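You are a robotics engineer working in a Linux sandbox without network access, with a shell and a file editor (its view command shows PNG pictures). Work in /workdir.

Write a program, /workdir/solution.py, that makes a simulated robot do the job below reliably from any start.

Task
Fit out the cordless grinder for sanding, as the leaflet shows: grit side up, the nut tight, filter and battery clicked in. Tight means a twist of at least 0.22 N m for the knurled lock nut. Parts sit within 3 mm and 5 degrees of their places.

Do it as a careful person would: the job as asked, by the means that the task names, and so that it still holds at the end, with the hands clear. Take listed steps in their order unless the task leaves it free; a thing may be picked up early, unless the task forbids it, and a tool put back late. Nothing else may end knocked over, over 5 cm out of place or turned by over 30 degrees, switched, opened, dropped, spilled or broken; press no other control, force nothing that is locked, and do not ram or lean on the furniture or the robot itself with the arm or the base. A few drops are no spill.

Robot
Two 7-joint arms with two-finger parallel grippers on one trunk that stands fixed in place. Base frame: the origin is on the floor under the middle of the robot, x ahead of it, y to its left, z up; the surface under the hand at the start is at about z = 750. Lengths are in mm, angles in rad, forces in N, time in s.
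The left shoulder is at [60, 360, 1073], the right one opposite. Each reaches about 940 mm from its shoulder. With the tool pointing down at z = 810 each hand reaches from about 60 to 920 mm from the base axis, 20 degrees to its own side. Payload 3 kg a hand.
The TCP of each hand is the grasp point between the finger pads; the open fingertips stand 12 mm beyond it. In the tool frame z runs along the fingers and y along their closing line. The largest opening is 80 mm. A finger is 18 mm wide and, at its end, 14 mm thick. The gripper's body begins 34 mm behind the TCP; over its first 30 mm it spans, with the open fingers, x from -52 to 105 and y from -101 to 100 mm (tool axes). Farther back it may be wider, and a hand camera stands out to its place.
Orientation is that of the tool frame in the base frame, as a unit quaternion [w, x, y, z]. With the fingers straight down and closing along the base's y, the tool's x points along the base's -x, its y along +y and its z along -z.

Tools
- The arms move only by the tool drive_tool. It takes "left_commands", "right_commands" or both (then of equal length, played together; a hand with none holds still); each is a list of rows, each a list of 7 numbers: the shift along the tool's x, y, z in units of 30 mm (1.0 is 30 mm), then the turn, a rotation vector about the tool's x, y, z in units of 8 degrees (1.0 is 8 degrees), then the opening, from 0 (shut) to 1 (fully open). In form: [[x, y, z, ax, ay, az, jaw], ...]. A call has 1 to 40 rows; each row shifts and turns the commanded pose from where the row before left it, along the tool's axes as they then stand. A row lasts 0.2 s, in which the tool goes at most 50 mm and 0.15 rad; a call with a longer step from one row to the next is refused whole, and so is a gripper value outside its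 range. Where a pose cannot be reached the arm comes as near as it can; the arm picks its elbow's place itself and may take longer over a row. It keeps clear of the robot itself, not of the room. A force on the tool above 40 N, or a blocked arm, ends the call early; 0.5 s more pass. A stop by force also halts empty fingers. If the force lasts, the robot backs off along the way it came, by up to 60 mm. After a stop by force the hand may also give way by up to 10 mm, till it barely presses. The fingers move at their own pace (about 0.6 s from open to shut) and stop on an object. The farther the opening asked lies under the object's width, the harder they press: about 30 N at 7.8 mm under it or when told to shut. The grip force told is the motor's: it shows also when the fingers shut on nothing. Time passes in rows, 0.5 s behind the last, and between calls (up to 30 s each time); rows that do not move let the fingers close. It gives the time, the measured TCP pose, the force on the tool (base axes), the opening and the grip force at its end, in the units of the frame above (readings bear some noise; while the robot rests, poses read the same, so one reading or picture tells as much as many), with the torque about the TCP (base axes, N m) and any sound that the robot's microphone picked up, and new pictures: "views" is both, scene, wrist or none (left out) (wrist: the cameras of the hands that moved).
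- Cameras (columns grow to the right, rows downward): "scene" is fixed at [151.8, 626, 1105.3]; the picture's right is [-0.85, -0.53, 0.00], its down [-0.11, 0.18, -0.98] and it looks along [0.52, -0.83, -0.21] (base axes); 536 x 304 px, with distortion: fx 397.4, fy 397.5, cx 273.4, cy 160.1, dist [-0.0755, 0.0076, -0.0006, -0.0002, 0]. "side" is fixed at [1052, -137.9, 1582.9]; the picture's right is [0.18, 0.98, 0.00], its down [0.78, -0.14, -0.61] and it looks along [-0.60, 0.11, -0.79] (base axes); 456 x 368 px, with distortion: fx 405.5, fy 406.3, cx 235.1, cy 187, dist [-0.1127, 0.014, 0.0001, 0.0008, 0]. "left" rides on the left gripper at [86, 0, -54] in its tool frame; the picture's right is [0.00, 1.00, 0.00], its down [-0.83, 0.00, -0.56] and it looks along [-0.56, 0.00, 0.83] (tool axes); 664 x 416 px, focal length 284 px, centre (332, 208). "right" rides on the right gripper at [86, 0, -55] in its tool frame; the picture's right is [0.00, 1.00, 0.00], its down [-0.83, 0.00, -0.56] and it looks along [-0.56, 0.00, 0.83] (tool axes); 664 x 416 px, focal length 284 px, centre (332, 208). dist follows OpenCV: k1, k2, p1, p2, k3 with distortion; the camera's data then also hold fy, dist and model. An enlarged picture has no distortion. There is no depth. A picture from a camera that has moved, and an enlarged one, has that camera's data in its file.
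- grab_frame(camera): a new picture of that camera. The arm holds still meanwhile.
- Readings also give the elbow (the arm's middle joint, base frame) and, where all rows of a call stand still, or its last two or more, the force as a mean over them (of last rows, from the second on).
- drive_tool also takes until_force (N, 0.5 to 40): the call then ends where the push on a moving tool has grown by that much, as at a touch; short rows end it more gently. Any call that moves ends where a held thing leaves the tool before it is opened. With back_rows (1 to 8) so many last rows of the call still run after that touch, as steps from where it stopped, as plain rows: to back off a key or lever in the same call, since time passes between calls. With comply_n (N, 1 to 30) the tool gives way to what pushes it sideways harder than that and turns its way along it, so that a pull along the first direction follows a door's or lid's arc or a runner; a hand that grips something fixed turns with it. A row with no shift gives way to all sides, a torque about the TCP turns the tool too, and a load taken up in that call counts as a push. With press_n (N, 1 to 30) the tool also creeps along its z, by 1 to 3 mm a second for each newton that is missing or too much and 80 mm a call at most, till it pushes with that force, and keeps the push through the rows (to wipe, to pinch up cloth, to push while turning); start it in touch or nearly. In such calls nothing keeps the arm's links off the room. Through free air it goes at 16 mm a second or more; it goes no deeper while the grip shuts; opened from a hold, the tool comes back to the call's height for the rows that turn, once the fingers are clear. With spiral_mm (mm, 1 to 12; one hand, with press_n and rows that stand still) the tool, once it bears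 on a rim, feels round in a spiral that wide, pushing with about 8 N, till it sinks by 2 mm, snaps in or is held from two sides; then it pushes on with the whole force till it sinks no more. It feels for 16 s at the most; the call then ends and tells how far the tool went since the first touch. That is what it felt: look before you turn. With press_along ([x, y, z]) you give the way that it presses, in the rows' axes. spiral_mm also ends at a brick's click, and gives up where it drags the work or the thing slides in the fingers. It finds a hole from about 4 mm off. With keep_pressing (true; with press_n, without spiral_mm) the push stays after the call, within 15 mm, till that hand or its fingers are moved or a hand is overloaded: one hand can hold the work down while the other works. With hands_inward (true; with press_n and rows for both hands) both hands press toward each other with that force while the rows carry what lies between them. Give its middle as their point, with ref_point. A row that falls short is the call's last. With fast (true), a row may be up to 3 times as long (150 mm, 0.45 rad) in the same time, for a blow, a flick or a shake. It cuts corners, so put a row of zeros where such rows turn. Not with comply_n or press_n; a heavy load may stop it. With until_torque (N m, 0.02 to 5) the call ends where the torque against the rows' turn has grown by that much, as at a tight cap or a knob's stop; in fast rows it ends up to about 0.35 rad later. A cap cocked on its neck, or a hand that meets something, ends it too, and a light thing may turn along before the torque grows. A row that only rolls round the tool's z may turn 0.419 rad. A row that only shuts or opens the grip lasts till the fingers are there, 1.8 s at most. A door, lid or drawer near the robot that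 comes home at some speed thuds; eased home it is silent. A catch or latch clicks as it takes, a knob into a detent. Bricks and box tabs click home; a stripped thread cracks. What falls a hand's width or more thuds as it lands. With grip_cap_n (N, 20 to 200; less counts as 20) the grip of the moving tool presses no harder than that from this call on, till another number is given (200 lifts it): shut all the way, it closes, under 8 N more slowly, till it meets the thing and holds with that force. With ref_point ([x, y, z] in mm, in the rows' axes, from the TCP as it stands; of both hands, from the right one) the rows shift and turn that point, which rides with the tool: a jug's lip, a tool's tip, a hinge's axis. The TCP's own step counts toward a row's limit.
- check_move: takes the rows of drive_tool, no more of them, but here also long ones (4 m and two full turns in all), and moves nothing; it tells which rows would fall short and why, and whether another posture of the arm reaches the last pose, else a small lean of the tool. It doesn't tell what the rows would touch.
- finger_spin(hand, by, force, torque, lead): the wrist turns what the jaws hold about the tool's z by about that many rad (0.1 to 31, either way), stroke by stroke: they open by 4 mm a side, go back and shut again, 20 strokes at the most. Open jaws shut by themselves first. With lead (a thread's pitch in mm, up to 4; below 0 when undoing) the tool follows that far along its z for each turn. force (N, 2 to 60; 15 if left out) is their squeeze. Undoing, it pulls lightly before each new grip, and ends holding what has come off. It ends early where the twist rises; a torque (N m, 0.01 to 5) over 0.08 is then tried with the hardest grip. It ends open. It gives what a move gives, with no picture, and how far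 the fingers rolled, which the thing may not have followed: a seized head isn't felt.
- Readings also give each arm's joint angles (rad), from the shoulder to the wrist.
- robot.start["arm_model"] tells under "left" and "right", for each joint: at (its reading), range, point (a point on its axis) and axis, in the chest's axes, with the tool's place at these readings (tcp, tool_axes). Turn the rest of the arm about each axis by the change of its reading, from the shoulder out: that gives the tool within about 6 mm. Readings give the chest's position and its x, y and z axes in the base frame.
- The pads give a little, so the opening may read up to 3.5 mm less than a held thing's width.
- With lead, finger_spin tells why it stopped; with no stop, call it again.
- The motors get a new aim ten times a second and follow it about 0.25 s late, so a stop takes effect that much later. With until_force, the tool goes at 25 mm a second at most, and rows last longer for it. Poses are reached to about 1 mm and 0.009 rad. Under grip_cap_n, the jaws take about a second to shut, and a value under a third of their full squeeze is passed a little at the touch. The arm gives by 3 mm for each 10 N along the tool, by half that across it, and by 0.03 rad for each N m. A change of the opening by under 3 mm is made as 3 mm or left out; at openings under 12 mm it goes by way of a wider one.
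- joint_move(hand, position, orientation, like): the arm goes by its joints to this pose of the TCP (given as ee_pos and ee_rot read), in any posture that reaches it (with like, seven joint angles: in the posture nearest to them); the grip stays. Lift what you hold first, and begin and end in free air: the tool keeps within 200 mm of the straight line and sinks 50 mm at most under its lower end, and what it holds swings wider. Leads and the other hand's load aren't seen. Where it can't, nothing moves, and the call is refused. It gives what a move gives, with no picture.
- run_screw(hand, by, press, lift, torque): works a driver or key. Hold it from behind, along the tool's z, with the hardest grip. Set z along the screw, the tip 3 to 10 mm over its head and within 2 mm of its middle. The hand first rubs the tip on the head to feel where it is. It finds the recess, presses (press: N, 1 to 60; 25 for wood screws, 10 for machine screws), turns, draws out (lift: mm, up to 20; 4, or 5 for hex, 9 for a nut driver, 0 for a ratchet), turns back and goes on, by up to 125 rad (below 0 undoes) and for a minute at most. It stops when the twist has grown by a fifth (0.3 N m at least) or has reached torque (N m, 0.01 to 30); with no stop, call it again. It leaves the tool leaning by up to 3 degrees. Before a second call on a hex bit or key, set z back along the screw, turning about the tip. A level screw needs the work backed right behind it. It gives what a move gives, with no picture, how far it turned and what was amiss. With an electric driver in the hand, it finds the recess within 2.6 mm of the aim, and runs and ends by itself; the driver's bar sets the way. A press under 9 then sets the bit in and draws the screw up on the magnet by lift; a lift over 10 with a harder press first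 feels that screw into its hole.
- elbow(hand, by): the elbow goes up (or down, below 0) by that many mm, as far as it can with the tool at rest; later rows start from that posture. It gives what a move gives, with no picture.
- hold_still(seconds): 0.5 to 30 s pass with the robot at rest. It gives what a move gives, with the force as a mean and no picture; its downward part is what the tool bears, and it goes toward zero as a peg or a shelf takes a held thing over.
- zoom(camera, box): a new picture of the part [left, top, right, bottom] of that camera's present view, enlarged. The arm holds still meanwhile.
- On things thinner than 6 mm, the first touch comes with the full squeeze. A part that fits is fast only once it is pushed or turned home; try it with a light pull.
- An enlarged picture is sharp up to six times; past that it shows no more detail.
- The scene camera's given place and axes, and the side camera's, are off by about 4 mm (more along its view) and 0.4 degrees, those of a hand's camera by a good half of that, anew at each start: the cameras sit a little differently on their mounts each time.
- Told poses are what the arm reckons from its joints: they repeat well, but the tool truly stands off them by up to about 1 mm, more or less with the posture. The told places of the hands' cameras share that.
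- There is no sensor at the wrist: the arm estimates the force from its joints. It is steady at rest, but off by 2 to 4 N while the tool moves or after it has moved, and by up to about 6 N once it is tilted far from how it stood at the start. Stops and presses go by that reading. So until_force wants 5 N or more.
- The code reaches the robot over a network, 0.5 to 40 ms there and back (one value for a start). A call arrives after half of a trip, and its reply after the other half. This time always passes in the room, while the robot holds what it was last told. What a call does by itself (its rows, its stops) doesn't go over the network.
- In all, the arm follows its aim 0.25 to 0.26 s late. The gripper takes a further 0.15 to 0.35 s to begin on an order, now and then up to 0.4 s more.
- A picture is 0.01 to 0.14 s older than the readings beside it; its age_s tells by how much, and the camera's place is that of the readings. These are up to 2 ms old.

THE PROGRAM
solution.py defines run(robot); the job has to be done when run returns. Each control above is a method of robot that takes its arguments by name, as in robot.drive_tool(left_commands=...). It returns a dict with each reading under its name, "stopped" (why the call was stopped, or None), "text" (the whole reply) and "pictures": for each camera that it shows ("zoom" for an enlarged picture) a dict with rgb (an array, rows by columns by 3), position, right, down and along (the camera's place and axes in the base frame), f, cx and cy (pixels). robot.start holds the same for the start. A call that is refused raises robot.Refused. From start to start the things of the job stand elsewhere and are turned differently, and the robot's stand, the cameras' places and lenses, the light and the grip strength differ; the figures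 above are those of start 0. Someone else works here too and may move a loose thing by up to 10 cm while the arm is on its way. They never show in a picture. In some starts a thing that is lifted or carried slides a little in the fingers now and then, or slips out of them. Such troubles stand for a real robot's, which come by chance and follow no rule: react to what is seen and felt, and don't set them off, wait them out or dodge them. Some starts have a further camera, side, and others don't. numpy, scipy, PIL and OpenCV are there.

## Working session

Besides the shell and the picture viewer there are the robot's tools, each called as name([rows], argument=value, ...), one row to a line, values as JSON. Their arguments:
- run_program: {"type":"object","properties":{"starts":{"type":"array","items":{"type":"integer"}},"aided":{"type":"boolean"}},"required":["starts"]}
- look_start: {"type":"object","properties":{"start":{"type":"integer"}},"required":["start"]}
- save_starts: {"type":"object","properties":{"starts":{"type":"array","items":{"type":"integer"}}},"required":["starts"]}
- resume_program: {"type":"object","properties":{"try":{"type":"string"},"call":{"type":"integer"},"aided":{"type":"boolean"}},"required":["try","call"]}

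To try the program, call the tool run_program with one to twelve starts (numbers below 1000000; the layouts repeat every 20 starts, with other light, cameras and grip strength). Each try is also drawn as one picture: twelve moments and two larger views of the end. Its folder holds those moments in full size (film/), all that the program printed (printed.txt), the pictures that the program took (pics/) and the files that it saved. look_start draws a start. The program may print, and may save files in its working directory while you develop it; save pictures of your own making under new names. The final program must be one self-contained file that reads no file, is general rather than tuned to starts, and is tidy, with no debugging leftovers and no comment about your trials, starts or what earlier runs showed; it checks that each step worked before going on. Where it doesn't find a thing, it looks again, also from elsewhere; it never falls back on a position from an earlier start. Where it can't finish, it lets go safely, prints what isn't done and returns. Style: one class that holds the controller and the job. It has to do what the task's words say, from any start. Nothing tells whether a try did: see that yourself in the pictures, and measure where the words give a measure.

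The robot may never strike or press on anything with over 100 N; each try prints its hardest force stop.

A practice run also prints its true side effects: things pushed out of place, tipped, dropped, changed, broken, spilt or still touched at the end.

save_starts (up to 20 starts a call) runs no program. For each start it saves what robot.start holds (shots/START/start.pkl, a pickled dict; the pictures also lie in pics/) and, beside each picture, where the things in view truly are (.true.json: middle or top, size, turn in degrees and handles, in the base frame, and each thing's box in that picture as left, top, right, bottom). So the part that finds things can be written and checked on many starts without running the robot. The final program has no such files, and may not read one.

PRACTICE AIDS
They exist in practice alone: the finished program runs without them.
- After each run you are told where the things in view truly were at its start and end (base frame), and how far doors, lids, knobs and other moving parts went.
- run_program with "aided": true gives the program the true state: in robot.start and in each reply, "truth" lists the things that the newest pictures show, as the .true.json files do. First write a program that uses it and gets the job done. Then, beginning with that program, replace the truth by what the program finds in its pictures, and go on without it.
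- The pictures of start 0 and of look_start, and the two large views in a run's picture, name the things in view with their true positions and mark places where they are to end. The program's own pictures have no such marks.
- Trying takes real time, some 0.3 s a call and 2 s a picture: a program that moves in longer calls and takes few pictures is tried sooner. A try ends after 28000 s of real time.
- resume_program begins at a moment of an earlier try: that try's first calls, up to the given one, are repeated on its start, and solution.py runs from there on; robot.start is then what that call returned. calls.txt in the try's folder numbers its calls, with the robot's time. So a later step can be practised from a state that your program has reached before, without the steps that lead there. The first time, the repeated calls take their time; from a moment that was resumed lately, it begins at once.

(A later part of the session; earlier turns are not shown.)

```bash
cd /workdir && sed -n 1,520p solution.py
```

```text
"""Fit out a cordless grinder for sanding: guard, flange, pad, disc, nut, filter, battery.

Things are small solid models.  Their edges are fitted to the pictures of the hand
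cameras to find them, and their volumes are used to plan grips that touch nothing else.
Poses are 4 x 4 matrices; lengths are in mm and angles in degrees.
"""
import functools
import itertools
from types import SimpleNamespace as Record

import cv2
import numpy as np
from scipy.spatial.transform import Rotation

# ---------------------------------------------------------------- poses

X, Y, Z = np.eye(3)


def unit(v):
    return v / np.maximum(np.linalg.norm(v, axis=-1, keepdims=True), 1e-9)


def frame(origin=(0, 0, 0), axes=np.eye(3)):
    pose = np.eye(4)
    pose[:3, :3], pose[:3, 3] = axes, origin
    return pose


def turn(axis, degrees):
    return frame(axes=Rotation.from_rotvec(np.radians(degrees) * np.asarray(axis)).as_matrix())


def inverse(pose):
    return frame(-pose[:3, 3] @ pose[:3, :3], pose[:3, :3].T)


def apply(pose, points):
    return np.asarray(points, float) @ pose[:3, :3].T + pose[:3, 3]


def about(point, motion):
    """The motion with its turn taken about the point."""
    return frame(point) @ motion @ frame(-np.asarray(point, float))


def rotvec(pose):
    return Rotation.from_matrix(pose[:3, :3]).as_rotvec(degrees=True)


def angle(a, b):
    return float(np.degrees(np.arccos(np.clip(unit(a) @ unit(b), -1, 1))))


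def swing(a, b):
    """The shortest turn that takes direction a to direction b."""
    return turn(unit(np.cross(a, b) + 1e-8 * np.cross(a, (1, 2, 3))), angle(a, b))


def gap(a, b):
    """Distance and angle between two poses."""
    return np.linalg.norm(a[:3, 3] - b[:3, 3]), np.linalg.norm(rotvec(inverse(a) @ b))


def blend(a, b, share):
    return frame(share * (b[:3, 3] - a[:3, 3])) @ a @ turn(rotvec(inverse(a) @ b), share)


def subdivide(poses, step, turn_step):
    """The poses after the first, with more in between where a step would be too long."""
    path = []
    for a, b in zip(poses, poses[1:]):
        way, sweep = gap(a, b)
        count = max(1, int(np.ceil(max(way / step, sweep / turn_step))))
        path += [blend(a, b, (i + 1) / count) for i in range(count)]
    return path


# ---------------------------------------------------------------- solids

def box(x, y, z, bevel=0.0, drawn=True):
    """A box; a single number stands for a span to both sides.  Only drawn solids have edges."""
    spans = np.array([(-s, s) if np.isscalar(s) else s for s in (x, y, z)], float)
    half = (spans[:, 1] - spans[:, 0]) / 2
    return Record(centre=spans.mean(1), half=half, radii=None, bevel=bevel, drawn=drawn)


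def ring(radii, z, at=(0, 0), arc=180, bevel=0.0, drawn=True):
    """An upright cylinder or tube that spans arc degrees to both sides of +y."""
    inner, outer = (-radii, radii) if np.isscalar(radii) else radii
    return Record(centre=np.array([*at, np.mean(z)]), radii=(inner, outer), arc=np.radians(arc),
                  half=np.array([outer, outer, (z[1] - z[0]) / 2]), bevel=bevel, drawn=drawn)


def mirrored(solid, axis=0):
    twin = Record(**vars(solid))
    twin.centre = solid.centre * np.where(np.arange(3) == axis, -1, 1)
    return [solid, twin]


def distance(solid, points):
    """Signed distance of points from a solid."""
    x, y, z = (points[..., i] - solid.centre[i] for i in range(3))
    if solid.radii is None:
        a, b = np.abs(x) - solid.half[0], np.abs(y) - solid.half[1]
    else:
        radius = np.hypot(x, y)
        a, b = np.maximum(solid.radii[0] - radius, radius - solid.radii[1]), -99.0
        if solid.arc < 3.1:
            b = radius * np.sin(np.clip(np.abs(np.arctan2(x, y)) - solid.arc, -1.57, 1.57))
    a, b, c = a + solid.bevel, b + solid.bevel, np.abs(z) - solid.half[2] + solid.bevel
    outside = np.sqrt(np.maximum(a, 0) ** 2 + np.maximum(b, 0) ** 2 + np.maximum(c, 0) ** 2)
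    return outside + np.minimum(np.maximum(np.maximum(a, b), c), 0) - solid.bevel


def hidden(solids, eye, points):
    """Which points the solids hide from the eye."""
    length = np.linalg.norm(eye - points, axis=1)
    rays = (eye - points) / length[:, None] + 1e-9
    result = np.zeros(len(points), bool)
    for solid in solids:
        offset = points - solid.centre
        nearest = offset - np.minimum((offset * rays).sum(1), 0)[:, None] * rays
        pick = np.flatnonzero(~result & ((nearest ** 2).sum(1) < solid.half @ solid.half))
        if not len(pick):
            continue
        o, d = offset[pick], rays[pick]
        axes = (0, 1, 2) if solid.radii is None else (2,)
        cuts = [(side * solid.half[i] - o[:, i]) / d[:, i] for i in axes for side in (-1, 1)]
        for radius in solid.radii or ():
            a, b = (d[:, :2] ** 2).sum(1), (o[:, :2] * d[:, :2]).sum(1)
            root = np.sqrt(np.maximum(b * b - a * ((o[:, :2] ** 2).sum(1) - radius ** 2), 0))
            cuts += [(-b - root) / a, (-b + root) / a]
        cuts = np.sort(np.clip(cuts, 0, length[pick]), axis=0)
        between = points[pick] + (cuts[1:] + cuts[:-1])[..., None] / 2 * d
        result[pick] = (distance(solid, between) < -0.25).any(0)
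    return result


def spread(low, high, spacing):
    """Evenly spaced values inside a span."""
    count = max(1, int(round((high - low) / spacing)))
    return low + (np.arange(count) + 0.5) * (high - low) / count


def edge_samples(solid, spacing):
    """Rows of: a point on an edge, the normals of the two faces there, the edge's radius."""
    rows, half = [], solid.half
    if solid.radii is None:
        for i, s, t in itertools.product(range(3), (-1, 1), (-1, 1)):
            along, one, two = np.roll(np.eye(3), -i, axis=0) * [[1], [s], [t]]
            reach = half[i] - solid.bevel
            if reach > 1:
                rows += [(a * along + half * (one + two), one, two)
                         for a in spread(-reach, reach, max(spacing, reach / 25))]
    else:
        for radius, side in zip(solid.radii, (-1, 1)):
            for a in spread(-solid.arc, solid.arc, min(spacing / radius, 0.4)) if radius > 0 else ():
                out = np.array([np.sin(a), np.cos(a), 0])
                rows += [(radius * out + s * half[2] * Z, side * out, s * Z) for s in (-1, 1)]
        for end in (-1, 1) if solid.arc < 3.1 else ():
            out = np.array([end * np.sin(solid.arc), np.cos(solid.arc), 0])
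            face = end * np.cross(out, Z)
            for radius, s in zip(solid.radii, (-1, 1)):
                rows += [(radius * out + z * Z, face, s * out) for z in spread(-half[2], half[2], spacing / 3)]
                rows += [(r * out + s * half[2] * Z, face, s * Z) for r in spread(*solid.radii, spacing / 2)]
    return np.array([[*(solid.centre + p), *one, *two, solid.bevel] for p, one, two in rows])


def surface_samples(solid, spacing):
    """Points all over a solid's surface."""
    def steps(low, high, size):
        return np.linspace(low, high, int(np.ceil((high - low) / size)) + 1)
    if solid.radii is None:
        grid = np.stack(np.meshgrid(*[steps(-h, h, spacing) for h in solid.half]), -1).reshape(-1, 3)
        grid = grid[(np.abs(grid) > solid.half - 1e-6).any(1)]
        core = np.clip(grid, solid.bevel - solid.half, solid.half - solid.bevel)
        return solid.centre + core + solid.bevel * unit(grid - core)
    points = solid.centre + np.array([
        (r * np.sin(a), r * np.cos(a), z) for r in steps(max(solid.radii[0], 1), solid.radii[1], spacing)
        for a in steps(-solid.arc, solid.arc, spacing / r) for z in steps(-solid.half[2], solid.half[2], spacing)])
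    return points[distance(solid, points) > -0.01]


def shape(solids, spacing=2.5, rough=0.5, by_rim=False, grips=(), twins=(), **traits):
    """A thing made of solids, whose true edges lie within rough of the model's."""
    drawn = [solid for solid in solids if solid.drawn]
    skin = np.vstack([surface_samples(s, max(6.0, s.half.max() / 10)) for s in solids])
    barrels = [[*(s.centre + z * Z), side * s.radii[1]] for s in drawn if s.radii and s.arc > 3.1 for side in (-1, 1)
               for z in spread(s.bevel - s.half[2], s.half[2] - s.bevel, min(spacing, 2))]
    return Record(solids=solids, skin=skin, middle=(skin.min(0) + skin.max(0)) / 2, rough=rough, by_rim=by_rim,
                  grips=grips, twins=twins, edges=np.vstack([edge_samples(s, spacing) for s in drawn]),
                  barrels=np.reshape(barrels, (-1, 4)), **traits)


def outline(edges, eye):
    """For the edges that face the eye: point, outward normal across the view, whether on the rim."""
    point, one, two, bevel = edges[:, :3], edges[:, 3:6], edges[:, 6:9], edges[:, 9:]
    sight = unit(eye - point)
    first, second = (one * sight).sum(1) > 0, (two * sight).sum(1) > 0
    across, rim = np.cross(np.cross(one, two), sight), first ^ second
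    keep = (rim | (first & (bevel[:, 0] < 3))) & (np.linalg.norm(across, axis=1) > 0.3)
    across = unit(across) * np.where((across * (one + two)).sum(1) < 0, -1, 1)[:, None]
    point = point + bevel * (np.where(rim[:, None], across, unit(one + two)) - one - two)
    return point[keep], across[keep], rim[keep]


def barrel_outline(barrels, eye):
    """The same for the sides of upright cylinders, from rows of a point on the axis and a signed radius."""
    sight, radius = (eye - barrels[:, :3]) * (1, 1, 0), np.abs(barrels[:, 3:])
    toward = np.minimum(radius / (np.linalg.norm(sight, axis=1, keepdims=True) + 1e-9), 1)
    across = toward * unit(sight) + np.sign(barrels[:, 3:]) * np.sqrt(1 - toward ** 2) * np.cross(Z, unit(sight))
    point = barrels[:, :3] + radius * across
    keep = (toward[:, 0] < 1) & (np.abs(unit(eye - point)[:, 2]) < 0.9)
    return point[keep], across[keep], keep[keep]


# ---------------------------------------------------------------- the things of the job

def tint(hue, saturation, value=(0.08, 9)):
    """A test for pixels of a colour, on white-balanced HSV."""
    def test(hsv):
        h, s, v = np.moveaxis(hsv, -1, 0)
        return (((h - hue[0]) % 360 <= hue[1] - hue[0]) & (s >= saturation[0]) & (s <= saturation[1])
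                & (v >= value[0]) & (v <= value[1]))
    return test


def grey(value):
    green, plain = tint((75, 175), (0.065, 1), (0.2, 9)), tint((0, 360), (0, 0.33), value)
    return lambda hsv: plain(hsv) & ~green(hsv)


# The kit's frame: on the board's top under the spindle, y along the grinder to its battery, z up.
BENCH_Z = 750
BOARD = box((-130, 360), (-205, 395), (-18, 0), 0.5)
DISC_POST, PAD_POST = np.array([110, 45, 36]), np.array([110, 180, 28])
SPINDLE_TOP, POST_RADIUS, RIM_RADIUS = 119, 12.9, 49.9
RIM_DEPTH = 13  # how far the fingers reach over the rim of the pad and of the disc
SPINDLE = shape([ring(4.1, (112, SPINDLE_TOP)), ring(4.8, (80, 116), bevel=0.5)], spacing=0.8, rough=0.3)
KIT = shape([
    BOARD, *SPINDLE.solids, ring(20, (70, 84), bevel=2.5), ring(29, (66, 71.7), bevel=1),
    box(3.5, (-25, -19), (70, 82), 0.7),                                             # key
    ring(31, (12, 66), bevel=5, drawn=False), box(27, (0, 56), (14, 69), 9, drawn=False),
    box(27.9, (38, 200), (14, 70), 9), box(7.1, (81, 119), (69, 70.3)),              # body, label
    box((-33, -27), (80, 108), (34, 52), drawn=False),                               # switch
    box(17.7, (123, 127), (68, 72.7), 1.5), box(17.7, (173, 177), (68, 72.7), 1.5),  # filter's ribs
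    box(29, (189.8, 200.2), (11, 72), 2), box(28.9, (198, 250), (10, 16), 1),        # battery's seat
    *mirrored(box((15.6, 26), (199, 207), (16, 68), 0.8)),
    *mirrored(box((29.6, 44), (-4, 29.6), (0, 44), 0.5)),                            # cradle
    *mirrored(box((29.6, 44), (175, 199), (0, 44), 0.5)),
    box(20, (-46, -32.8), (0, 52), 0.5), box(24, (250.8, 262), (0, 15), 0.5),
    ring(POST_RADIUS, (0, 36), DISC_POST[:2]), ring(4, (36, 43), DISC_POST[:2], drawn=False),
    ring(POST_RADIUS, (0, 28), PAD_POST[:2]), ring(4, (28, 36), PAD_POST[:2], drawn=False),
    box((83, 127), (340, 360), (0, 7.5), 0.5),                                       # guard's rest
], spacing=4)
EMPTY_BOARD = Record(solids=[BOARD])
PURPLE = tint((262, 345), (0.11, 1), (0.15, 9))
PURPLE_MIDDLE = np.array([0, 110, 60])
LEAFLET = shape([box((0, 120), 210, (0, 328))], spacing=50)
LEAFLET_POSE = frame((163, 95, 2)) @ turn(Y, 35)

# Edges of a finger as its hand's camera sees them; y counts from the face of the pad.
FINGER_EDGES = np.array([
    [(8.75, 9.6, -4.5), (8.75, 9.6, 8.5)], [(8.75, 14.55, -4.5), (8.75, 14.55, 8.5)],
    [(8.2, 0.5, 10.45), (8.2, 13.5, 10.45)], [(-8.75, 0.5, -5.3), (-8.75, 7.5, -5.3)],
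    [(8, 8.45, -5.3), (-8, 8.45, -5.3)], [(8.75, 16.3, -6), (8.75, 25, -19)],
    [(-8.75, 0, -4.8), (-8.75, 0, 1)]])


def finger_solids(opening, margin=0.0):
    """The two fingers in the tool frame."""
    side = opening / 2
    return [*mirrored(box(8.8 + margin, (side - margin, side + 14.6 + margin), (-5.5 - margin, 12 + margin)), 1),
            *mirrored(box(10 + margin, (side + 8, side + 21 + margin), (-15, -5)), 1),
            *mirrored(box(10.5 + margin, (side + 12, side + 26.5 + margin), (-36, -14)), 1)]


# The rest of the hand: body, wrist, counterweight, camera and its bracket.
HAND = Record(solids=[
    box(21, 101, (-95, -34), 5), box(28, 99, (-160, -85), 8), ring(34, (-112, -80)), ring(46, (-190, -108)),
    box((-52, -21), 17, (-83, -46)), box((68, 105), 15, (-84, -46), 8), box((21, 70), 7, (-98, -64))])
HAND_SKIN = np.vstack([surface_samples(solid, 6 if solid.centre[2] > -70 else 14) for solid in HAND.solids])
FINGER_SKIN = np.vstack([surface_samples(solid, 5) for solid in finger_solids(0.01)])
CAMERA = frame((86, 0, -54.5), np.column_stack([Y, (-0.827, 0, -0.562), (-0.562, 0, 0.827)]))
DOWN, LEVEL = turn(Y, 180), frame(axes=np.column_stack([Y, Z, X]))
TIP, HEEL = 12.3, -5.3  # where a finger's pad ends and begins along the tool's z


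def finger_skin(opening):
    return FINGER_SKIN + np.sign(FINGER_SKIN) * Y * opening / 2


def grips(point, yaws, tilts, width, cost=0.0, fitting_tilt=45):
    """Grips in a part's frame whose fingertips reach down to a point, tilted about the closing line.

    Those tilted by more than fitting_tilt only serve to set the part down for another grip.
    """
    found = []
    for yaw, tilt in itertools.product(yaws, tilts):
        share = np.clip(tilt / 45, -1, 1)
        rise = 8.8 * (1 - abs(share)) * abs(np.sin(np.radians(tilt)))
        pose = frame(point + rise * Z) @ turn(Z, yaw) @ DOWN @ turn(Y, tilt) @ frame((8.8 * share, 0, -TIP))
        found.append(Record(pose=pose, width=width, cost=cost + abs(tilt) / 10, fits=abs(tilt) <= fitting_tilt))
    return found


def girdle(points, yaws, width, reaches=(8,)):
    """Grips from all round a closing line, for turning a part over; the fingertips reach so far beyond a point."""
    return [Record(pose=frame(point) @ turn(Z, yaw) @ turn(Y, a) @ frame((reach - TIP) * Z), width=width, fits=False,
                   cost=8 if reach > 0 else 40)
            for point, yaw, a, reach in itertools.product(points, yaws, ALL_ROUND, reaches)]


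def ring_grips(width, thickness, depth):
    """Grips that reach by depth below the middle of a small ring, and on its faces in case it stands on its edge."""
    return grips(-depth * Z, ALL_ROUND, FINE_TILTS, width, fitting_tilt=0) + [
        Record(pose=turn(Z, a) @ turn(X, side) @ frame(-TIP * Z), width=thickness, fits=False, cost=8)
        for a in ALL_ROUND for side in (-90, 90)]


def rim_grip(part, lift, slope, play=0.0, depth=RIM_DEPTH, pivot=POST_RADIUS):
    """A grip that reaches by depth over the -x rim of a flat round part, in the frame in which that rested.

    The lower finger has tipped the part by lift about a pivot beyond its middle, the fingers
    point down by slope, and the upper one stands off the part by play.
    """
    skew = np.radians(slope - lift)
    width = depth * np.tan(skew) + (part.thickness + play) / np.cos(skew)
    rim = apply(about(pivot * X, turn(Y, lift)), (-RIM_RADIUS, 0, part.underside))
    return Record(pose=frame(rim) @ turn(Y, slope) @ LEVEL @ frame((0, width / 2, depth - TIP)), width=width)


# rests: how a part lies on a flat top; leans: how it may tip over an edge;
# period: the turn about its z after which it looks the same (0 for round parts);
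# twins: turns after which it looks nearly the same;
# seat: its place in the kit's frame; entry: how far above that it first meets the grinder.
FLAT, EITHER_FACE, ANY_LEAN = [np.eye(4)], [np.eye(4), turn(X, 180)], range(10, 81, 10)
ANY_FACE = [turn(X, a) for a in (0, 90, 180, 270)] + [turn(Y, 90), turn(Y, -90)]
ON_EDGE = [turn(Z, a) @ turn(X, 90) for a in range(0, 180, 15)]
ALL_ROUND, TILTS, FINE_TILTS = range(0, 360, 15), range(-45, 46, 15), np.linspace(-52.5, 52.5, 15)
ORANGE = tint((15, 36), (0.42, 1), (0.15, 9))
GRIT, BACKING = tint((-10, 24), (0.15, 0.8)), tint((195, 235), (0.17, 0.7))
GUARD = shape(
    [ring((20.5, 23.9), (0, 9.8), arc=166.7), ring((23.8, 54.1), (8, 9.5), arc=90),
     ring((54.1, 56), (8, 33.6), arc=90)],
    name="guard", colour=grey((0, 0.78)), rests=[turn(X, a) for a in (0, -13, -90, 180)], leans=(12, 24), period=360,
    seat=frame((0, 0, 72)), entry=12,
    grips=[grip for yaw in range(-60, 61, 20) for grip in
           grips(apply(turn(Z, yaw), (0, 55, 14)), (yaw, yaw + 180), (-20, 0, 20), 4, abs(yaw) / 40)]
    + girdle([(0, 0, 2)], (-90, 90), 48, (4,)))
GUARD_PIVOT = np.array([0, 24, 72])  # the rear edge of the seated guard's ring, about which it may tip
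GUARD_BACK = np.array([0, 56, 33.6])  # the top of its wall's middle
PROP = frame((0, 8.8, 4)) @ turn(Z, -90) @ DOWN
RING_GRIP = frame((0, -1, 86)) @ turn(X, 6) @ frame(axes=np.column_stack([Z, X, Y])) @ frame(-TIP * Z)
FLANGE = shape(
    [ring((5.2, 15), (-4.5, 4.5), bevel=0.8)], 1.5,
    name="flange", colour=tint((39, 66), (0.15, 1)), rests=FLAT, leans=ANY_LEAN, period=0,
    seat=frame((0, 0, 88.5)), entry=35, grips=ring_grips(30, 9, 3.3))
PAD = shape(
    [ring((5.2, RIM_RADIUS), (10, 14), bevel=0.8), ring((5.2, 15), (0, 3), bevel=0.5),
     *(ring((5.2, radius), (z, 10.5), drawn=False) for radius, z in ((22, 4), (31, 6), (40, 8)))],
    name="backing pad", colour=grey((0, 0.95)), rests=EITHER_FACE, leans=ANY_LEAN, period=0,
    seat=frame((0, 0, 93)), entry=26, by_rim=True, underside=10, thickness=4,
    twins=[about(12 * Z, turn(X, 180))])
DISC = shape(
    [ring((5.6, RIM_RADIUS), (0, 1.5))],
    name="fibre disc", colour=lambda hsv: GRIT(hsv) | BACKING(hsv), rests=FLAT, leans=ANY_LEAN, period=0,
    seat=frame((0, 0, 107)), entry=12, by_rim=True, underside=0, thickness=1.5)
NUT = shape(
    [ring((5.3, 17.4), (-6, 6), bevel=0.3)], 1.5, rough=1.1,
    name="lock nut", colour=grey((0.1, 9)), rests=FLAT, leans=ANY_LEAN, period=0,
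    seat=frame((0, 0, 114.5)), entry=10.5, grips=ring_grips(36, 12, 4.3))
FILTER = shape(
    [box(32, 22, (34.5, 36.5), 0.5), *mirrored(box((29.7, 32), 22, (0, 36), 0.5)), box(4, 15, (35, 49), 1.2)],
    name="filter", colour=ORANGE, rests=ANY_FACE + [turn(Y, 156), turn(Y, 204)], leans=(20,), period=180,
    seat=frame((0, 150, 38.2)), entry=32,
    grips=(grips(37.7 * Z, (-90, 90), TILTS, 8, fitting_tilt=30) + girdle([(0, 0, 22)], (-90, 90), 64)
           + girdle([(-27, 0, 31), (27, 0, 31)], (0, 180), 44)))
BATTERY = shape(
    [box(28, 21, 38, 1.5), box(15, (-27, -18), (-38, 14), 1.5), box(13, (20, 21.2), (17, 31))],
    name="battery", colour=grey((0, 0.78)), rests=ANY_FACE, leans=(11, 22), period=360,
    button=np.array([(x, 21.6, z) for x in (-9, 0, 9) for z in (21, 24, 27)]),
    seat=frame((0, 229, 54)), entry=56,
    twins=[turn(X, a) @ turn(Z, b) for a in (0, 180) for b in (0, 90, 180, 270) if a or b],
    grips=(grips(10 * Z, (-90, 90), range(-75, 76, 15), 56, fitting_tilt=0)
           + grips(15.5 * Z, (0, 180), range(-75, 76, 15), 43, 2, fitting_tilt=-1)
           + girdle([-18 * Z, 0 * Z, 18 * Z], (-90, 90), 56, (8, -7))
           + girdle([(0, -3, -18), (0, -3, 0)], (0, 180), 48, (8, -12))))
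PARTS = [GUARD, FLANGE, PAD, DISC, NUT, FILTER, BATTERY]
FASTENED = [NUT.name, FILTER.name, BATTERY.name]


def is_small_ring(part):
    return part is FLANGE or part is NUT


# ---------------------------------------------------------------- pictures

def make_view(picture, tool, opening, offset=np.eye(4), mount=np.eye(4), white=200.0):
    """A picture with its camera; offset and mount are how far the arm and the camera stand off their told poses."""
    told = frame(picture["position"], np.column_stack([picture[k] for k in ("right", "down", "along")]))
    camera = offset @ told @ mount
    rgb = np.asarray(picture["rgb"], np.float32)
    tone = cv2.GaussianBlur(np.sqrt(rgb + 10), (0, 0), 0.8)
    hsv = cv2.cvtColor(cv2.GaussianBlur(rgb / np.float32(white), (0, 0), 1.2), cv2.COLOR_RGB2HSV)
    return Record(rgb=rgb, tone=tone, hsv=hsv, camera=camera, eye=camera[:3, 3], f=picture["f"],
                  centre=np.array([picture["cx"], picture["cy"]]) - 0.5, size=np.array(rgb.shape[1::-1]),
                  grain=max(0.05, np.percentile(np.linalg.norm(np.diff(tone, axis=1), axis=2), 40)),
                  tool=tool, opening=opening)


def project(view, points):
    """Pixels of points, and the mm that one pixel spans there."""
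    local = (points - view.eye) @ view.camera[:3, :3]
    scale = np.maximum(local[..., 2], 1.0) / view.f
    return local[..., :2] / scale[..., None] + view.centre, scale


def in_sight(view, points, things):
    """Which points lie in the picture with no finger and none of the (shape, pose) things before them."""
    pixels, _ = project(view, points)
    seen = ((pixels > 4) & (pixels < view.size - 5)).all(1)
    for solids, pose in [(finger_solids(view.opening, 1.0), view.tool)] + [(s.solids, p) for s, p in things]:
        back = inverse(pose)
        seen[seen] = ~hidden(solids, apply(back, view.eye), apply(back, points[seen]))
    return seen


def sample(image, pixels):
    grid = pixels.astype(np.float32).reshape(len(pixels), -1, 2)
    values = cv2.remap(image, grid, None, cv2.INTER_LINEAR, borderMode=cv2.BORDER_REPLICATE)
    return values.reshape(pixels.shape[:-1] + image.shape[2:])


def picture_normals(view, across):
    """Normals in the picture of the edges whose planes of sight have these normals."""
    return unit((across @ view.camera[:3, :3])[..., :2])


def match_edges(view, points, across, reach):
    """For each model edge point, the plane of sight of the picture's edge within reach, and its strength."""
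    pixels, scale = project(view, points)
    normal = picture_normals(view, across)
    span = np.maximum(reach / scale, 2.0)
    step = 0.5 if span.max() < 12 else 1.0
    steps = step * np.arange(-int(span.max() / step) - 3, int(span.max() / step) + 4)
    line = pixels[:, None] + steps[:, None] * normal[:, None]
    along = (normal[:, ::-1] * (1, -1))[:, None]
    profile = np.mean([sample(view.tone, line + k * along) for k in (-2.4, -1.2, 0, 1.2, 2.4)], 0)
    slope = np.linalg.norm(np.gradient(profile, step, axis=1), axis=2) / view.grain
    before, here, after = slope[:, :-2], slope[:, 1:-1], slope[:, 2:]
    off = steps[1:-1] / span[:, None]
    merit = (here >= before) * (here > after) * (np.abs(off) < 1) * here / (here + 6) * np.exp(-off ** 2)
    pick = np.arange(len(points)), merit.argmax(1)
    bend = np.minimum(before[pick] - 2 * here[pick] + after[pick], -1e-6)
    shift = steps[1:-1][pick[1]] + step * np.clip(0.5 * (before[pick] - after[pick]) / bend, -0.5, 0.5)
    place = ((pixels - view.centre) * normal).sum(1) + shift
    planes = unit(np.column_stack([normal, -place / view.f])) @ view.camera[:3, :3].T
    return planes, np.clip((here[pick] - slope.min(1) - 0.8) / 2.5, 0, 1) * (merit[pick] > 0), scale


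def visible_edges(thing, pose, view, others):
    eye = apply(inverse(pose), view.eye)
    points, across, rim = map(np.concatenate, zip(outline(thing.edges, eye), barrel_outline(thing.barrels, eye)))
    points, across = apply(pose, points), across @ pose[:3, :3].T
    seen = in_sight(view, points, [(thing, pose)] + others)
    return points[seen], across[seen], rim[seen]


def fit(thing, pose, views, others, slack, reaches=(4, 2.5, 1.5, 1, 0.7), edges=visible_edges, axes=np.eye(3)):
    """Refine a pose so that the thing's edges lie on those in the views.

    slack is how far the pose is expected to be off: along the three axes and about them.
    Gives the pose, the share of the visible edges that were met, and how many were visible.
    """
    both = np.kron(np.eye(2), axes)
    firmness = both / np.r_[slack[:3], np.radians(slack[3:])] ** 2 @ both.T
    moved, first = np.zeros(6), pose
    for reach in reaches:
        found = []
        for view in views:
            points, across, rim = edges(thing, pose, view, others)
            if len(points):
                planes, strength, scale = match_edges(view, points, across, reach)
                found.append((apply(inverse(pose), points), planes, planes @ view.eye,
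                              strength, scale, np.where(rim, 1.0, 0.4)))
        if not found:
            return Record(pose=pose, support=0.0, count=0)
        points, planes, levels, strength, scale, worth = map(np.concatenate, zip(*found))
        for _ in range(4):
            middle, placed = apply(pose, thing.middle), apply(pose, points)
            miss = (placed * planes).sum(1) - levels
            weight = strength * worth / (0.2 + 2 * scale ** 2)
            weight /= (1 + (miss / np.maximum(reach / 2.5, scale)) ** 2) ** 2
            slope = np.hstack([planes, np.cross(placed - middle, planes)])
            step = -np.linalg.solve(slope.T * weight @ slope + firmness, slope.T * weight @ miss + firmness @ moved)
            pose = frame(step[:3]) @ about(middle, turn(step[3:], np.degrees(1))) @ pose
            moved += step
    if getattr(thing, "period", None) == 0:  # no picture tells how a round thing is turned about its axis
        pose = frame(pose[:3, 3], (swing(first[:3, 2], pose[:3, 2]) @ first)[:3, :3])
    met = np.sqrt(strength) * np.exp(-(miss / (thing.rough + scale)) ** 2)
    return Record(pose=pose, support=float(met @ worth / worth.sum()), count=len(met))


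def edge_distances(view):
    """For each of eight edge directions, how many pixels each pixel lies from such an edge."""
    if not hasattr(view, "distances"):
        dx, dy = (cv2.Sobel(view.tone, -1, *order) / (8 * view.grain) for order in ((1, 0), (0, 1)))
        xx, xy, yy = (cv2.GaussianBlur((a * b).sum(2), (0, 0), 0.6) for a, b in ((dx, dx), (dx, dy), (dy, dy)))
        direction = np.arctan2(2 * xy, xx - yy) / 2
        strength = 20 * np.sqrt(np.hypot(xx - yy, 2 * xy))
        strength = np.maximum(strength - cv2.medianBlur(np.uint8(np.minimum(strength, 255)), 11), 0)
        edges = cv2.Canny((strength * np.cos(direction)).astype(np.int16),
                          (strength * np.sin(direction)).astype(np.int16), 20, 50, L2gradient=True) > 0
        view.distances = np.array([
            cv2.distanceTransform(np.uint8(~(edges & (np.cos(2 * direction - k * np.pi / 4) > 0.7))), cv2.DIST_L2, 3)
            for k in range(8)])
        view.distances[:, [0, -1]] = view.distances[:, :, [0, -1]] = 99
    return view.distances
```

```bash
cd /workdir && cat > /tmp/unused.py <<'E'
import ast,re
s=open('solution.py').read()
t=ast.parse(s)
names=[]
for n in ast.walk(t):
    if isinstance(n,(ast.FunctionDef,ast.ClassDef)): names.append(n.name)
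for n in t.body:
    if isinstance(n,ast.Assign):
        for x in n.targets:
            for y in ast.walk(x):
                if isinstance(y,ast.Name): names.append(y.id)
    if isinstance(n,(ast.Import,ast.ImportFrom)):
        for a in n.names: names.append(a.asname or a.name)
for n in sorted(set(names)):
    if len(re.findall(r'\b'+re.escape(n)+r'\b',s))<2: print('unused',n)
E
python3 /tmp/unused.py; grep -nE "truth|pickle|open\(|imwrite|save|debug|TODO|start [0-9]|trial" solution.py | head; grep -n "print(" solution.py
```

```text
unused HEEL
unused __init__
1857:                print(f"Fitting the {part.name}: {trouble}.")
1865:            print(f"Trouble: {trouble}.")
1886:        print("Not in place: " + ", ".join(undone) + "." if undone else "The grinder is fitted out.")
```

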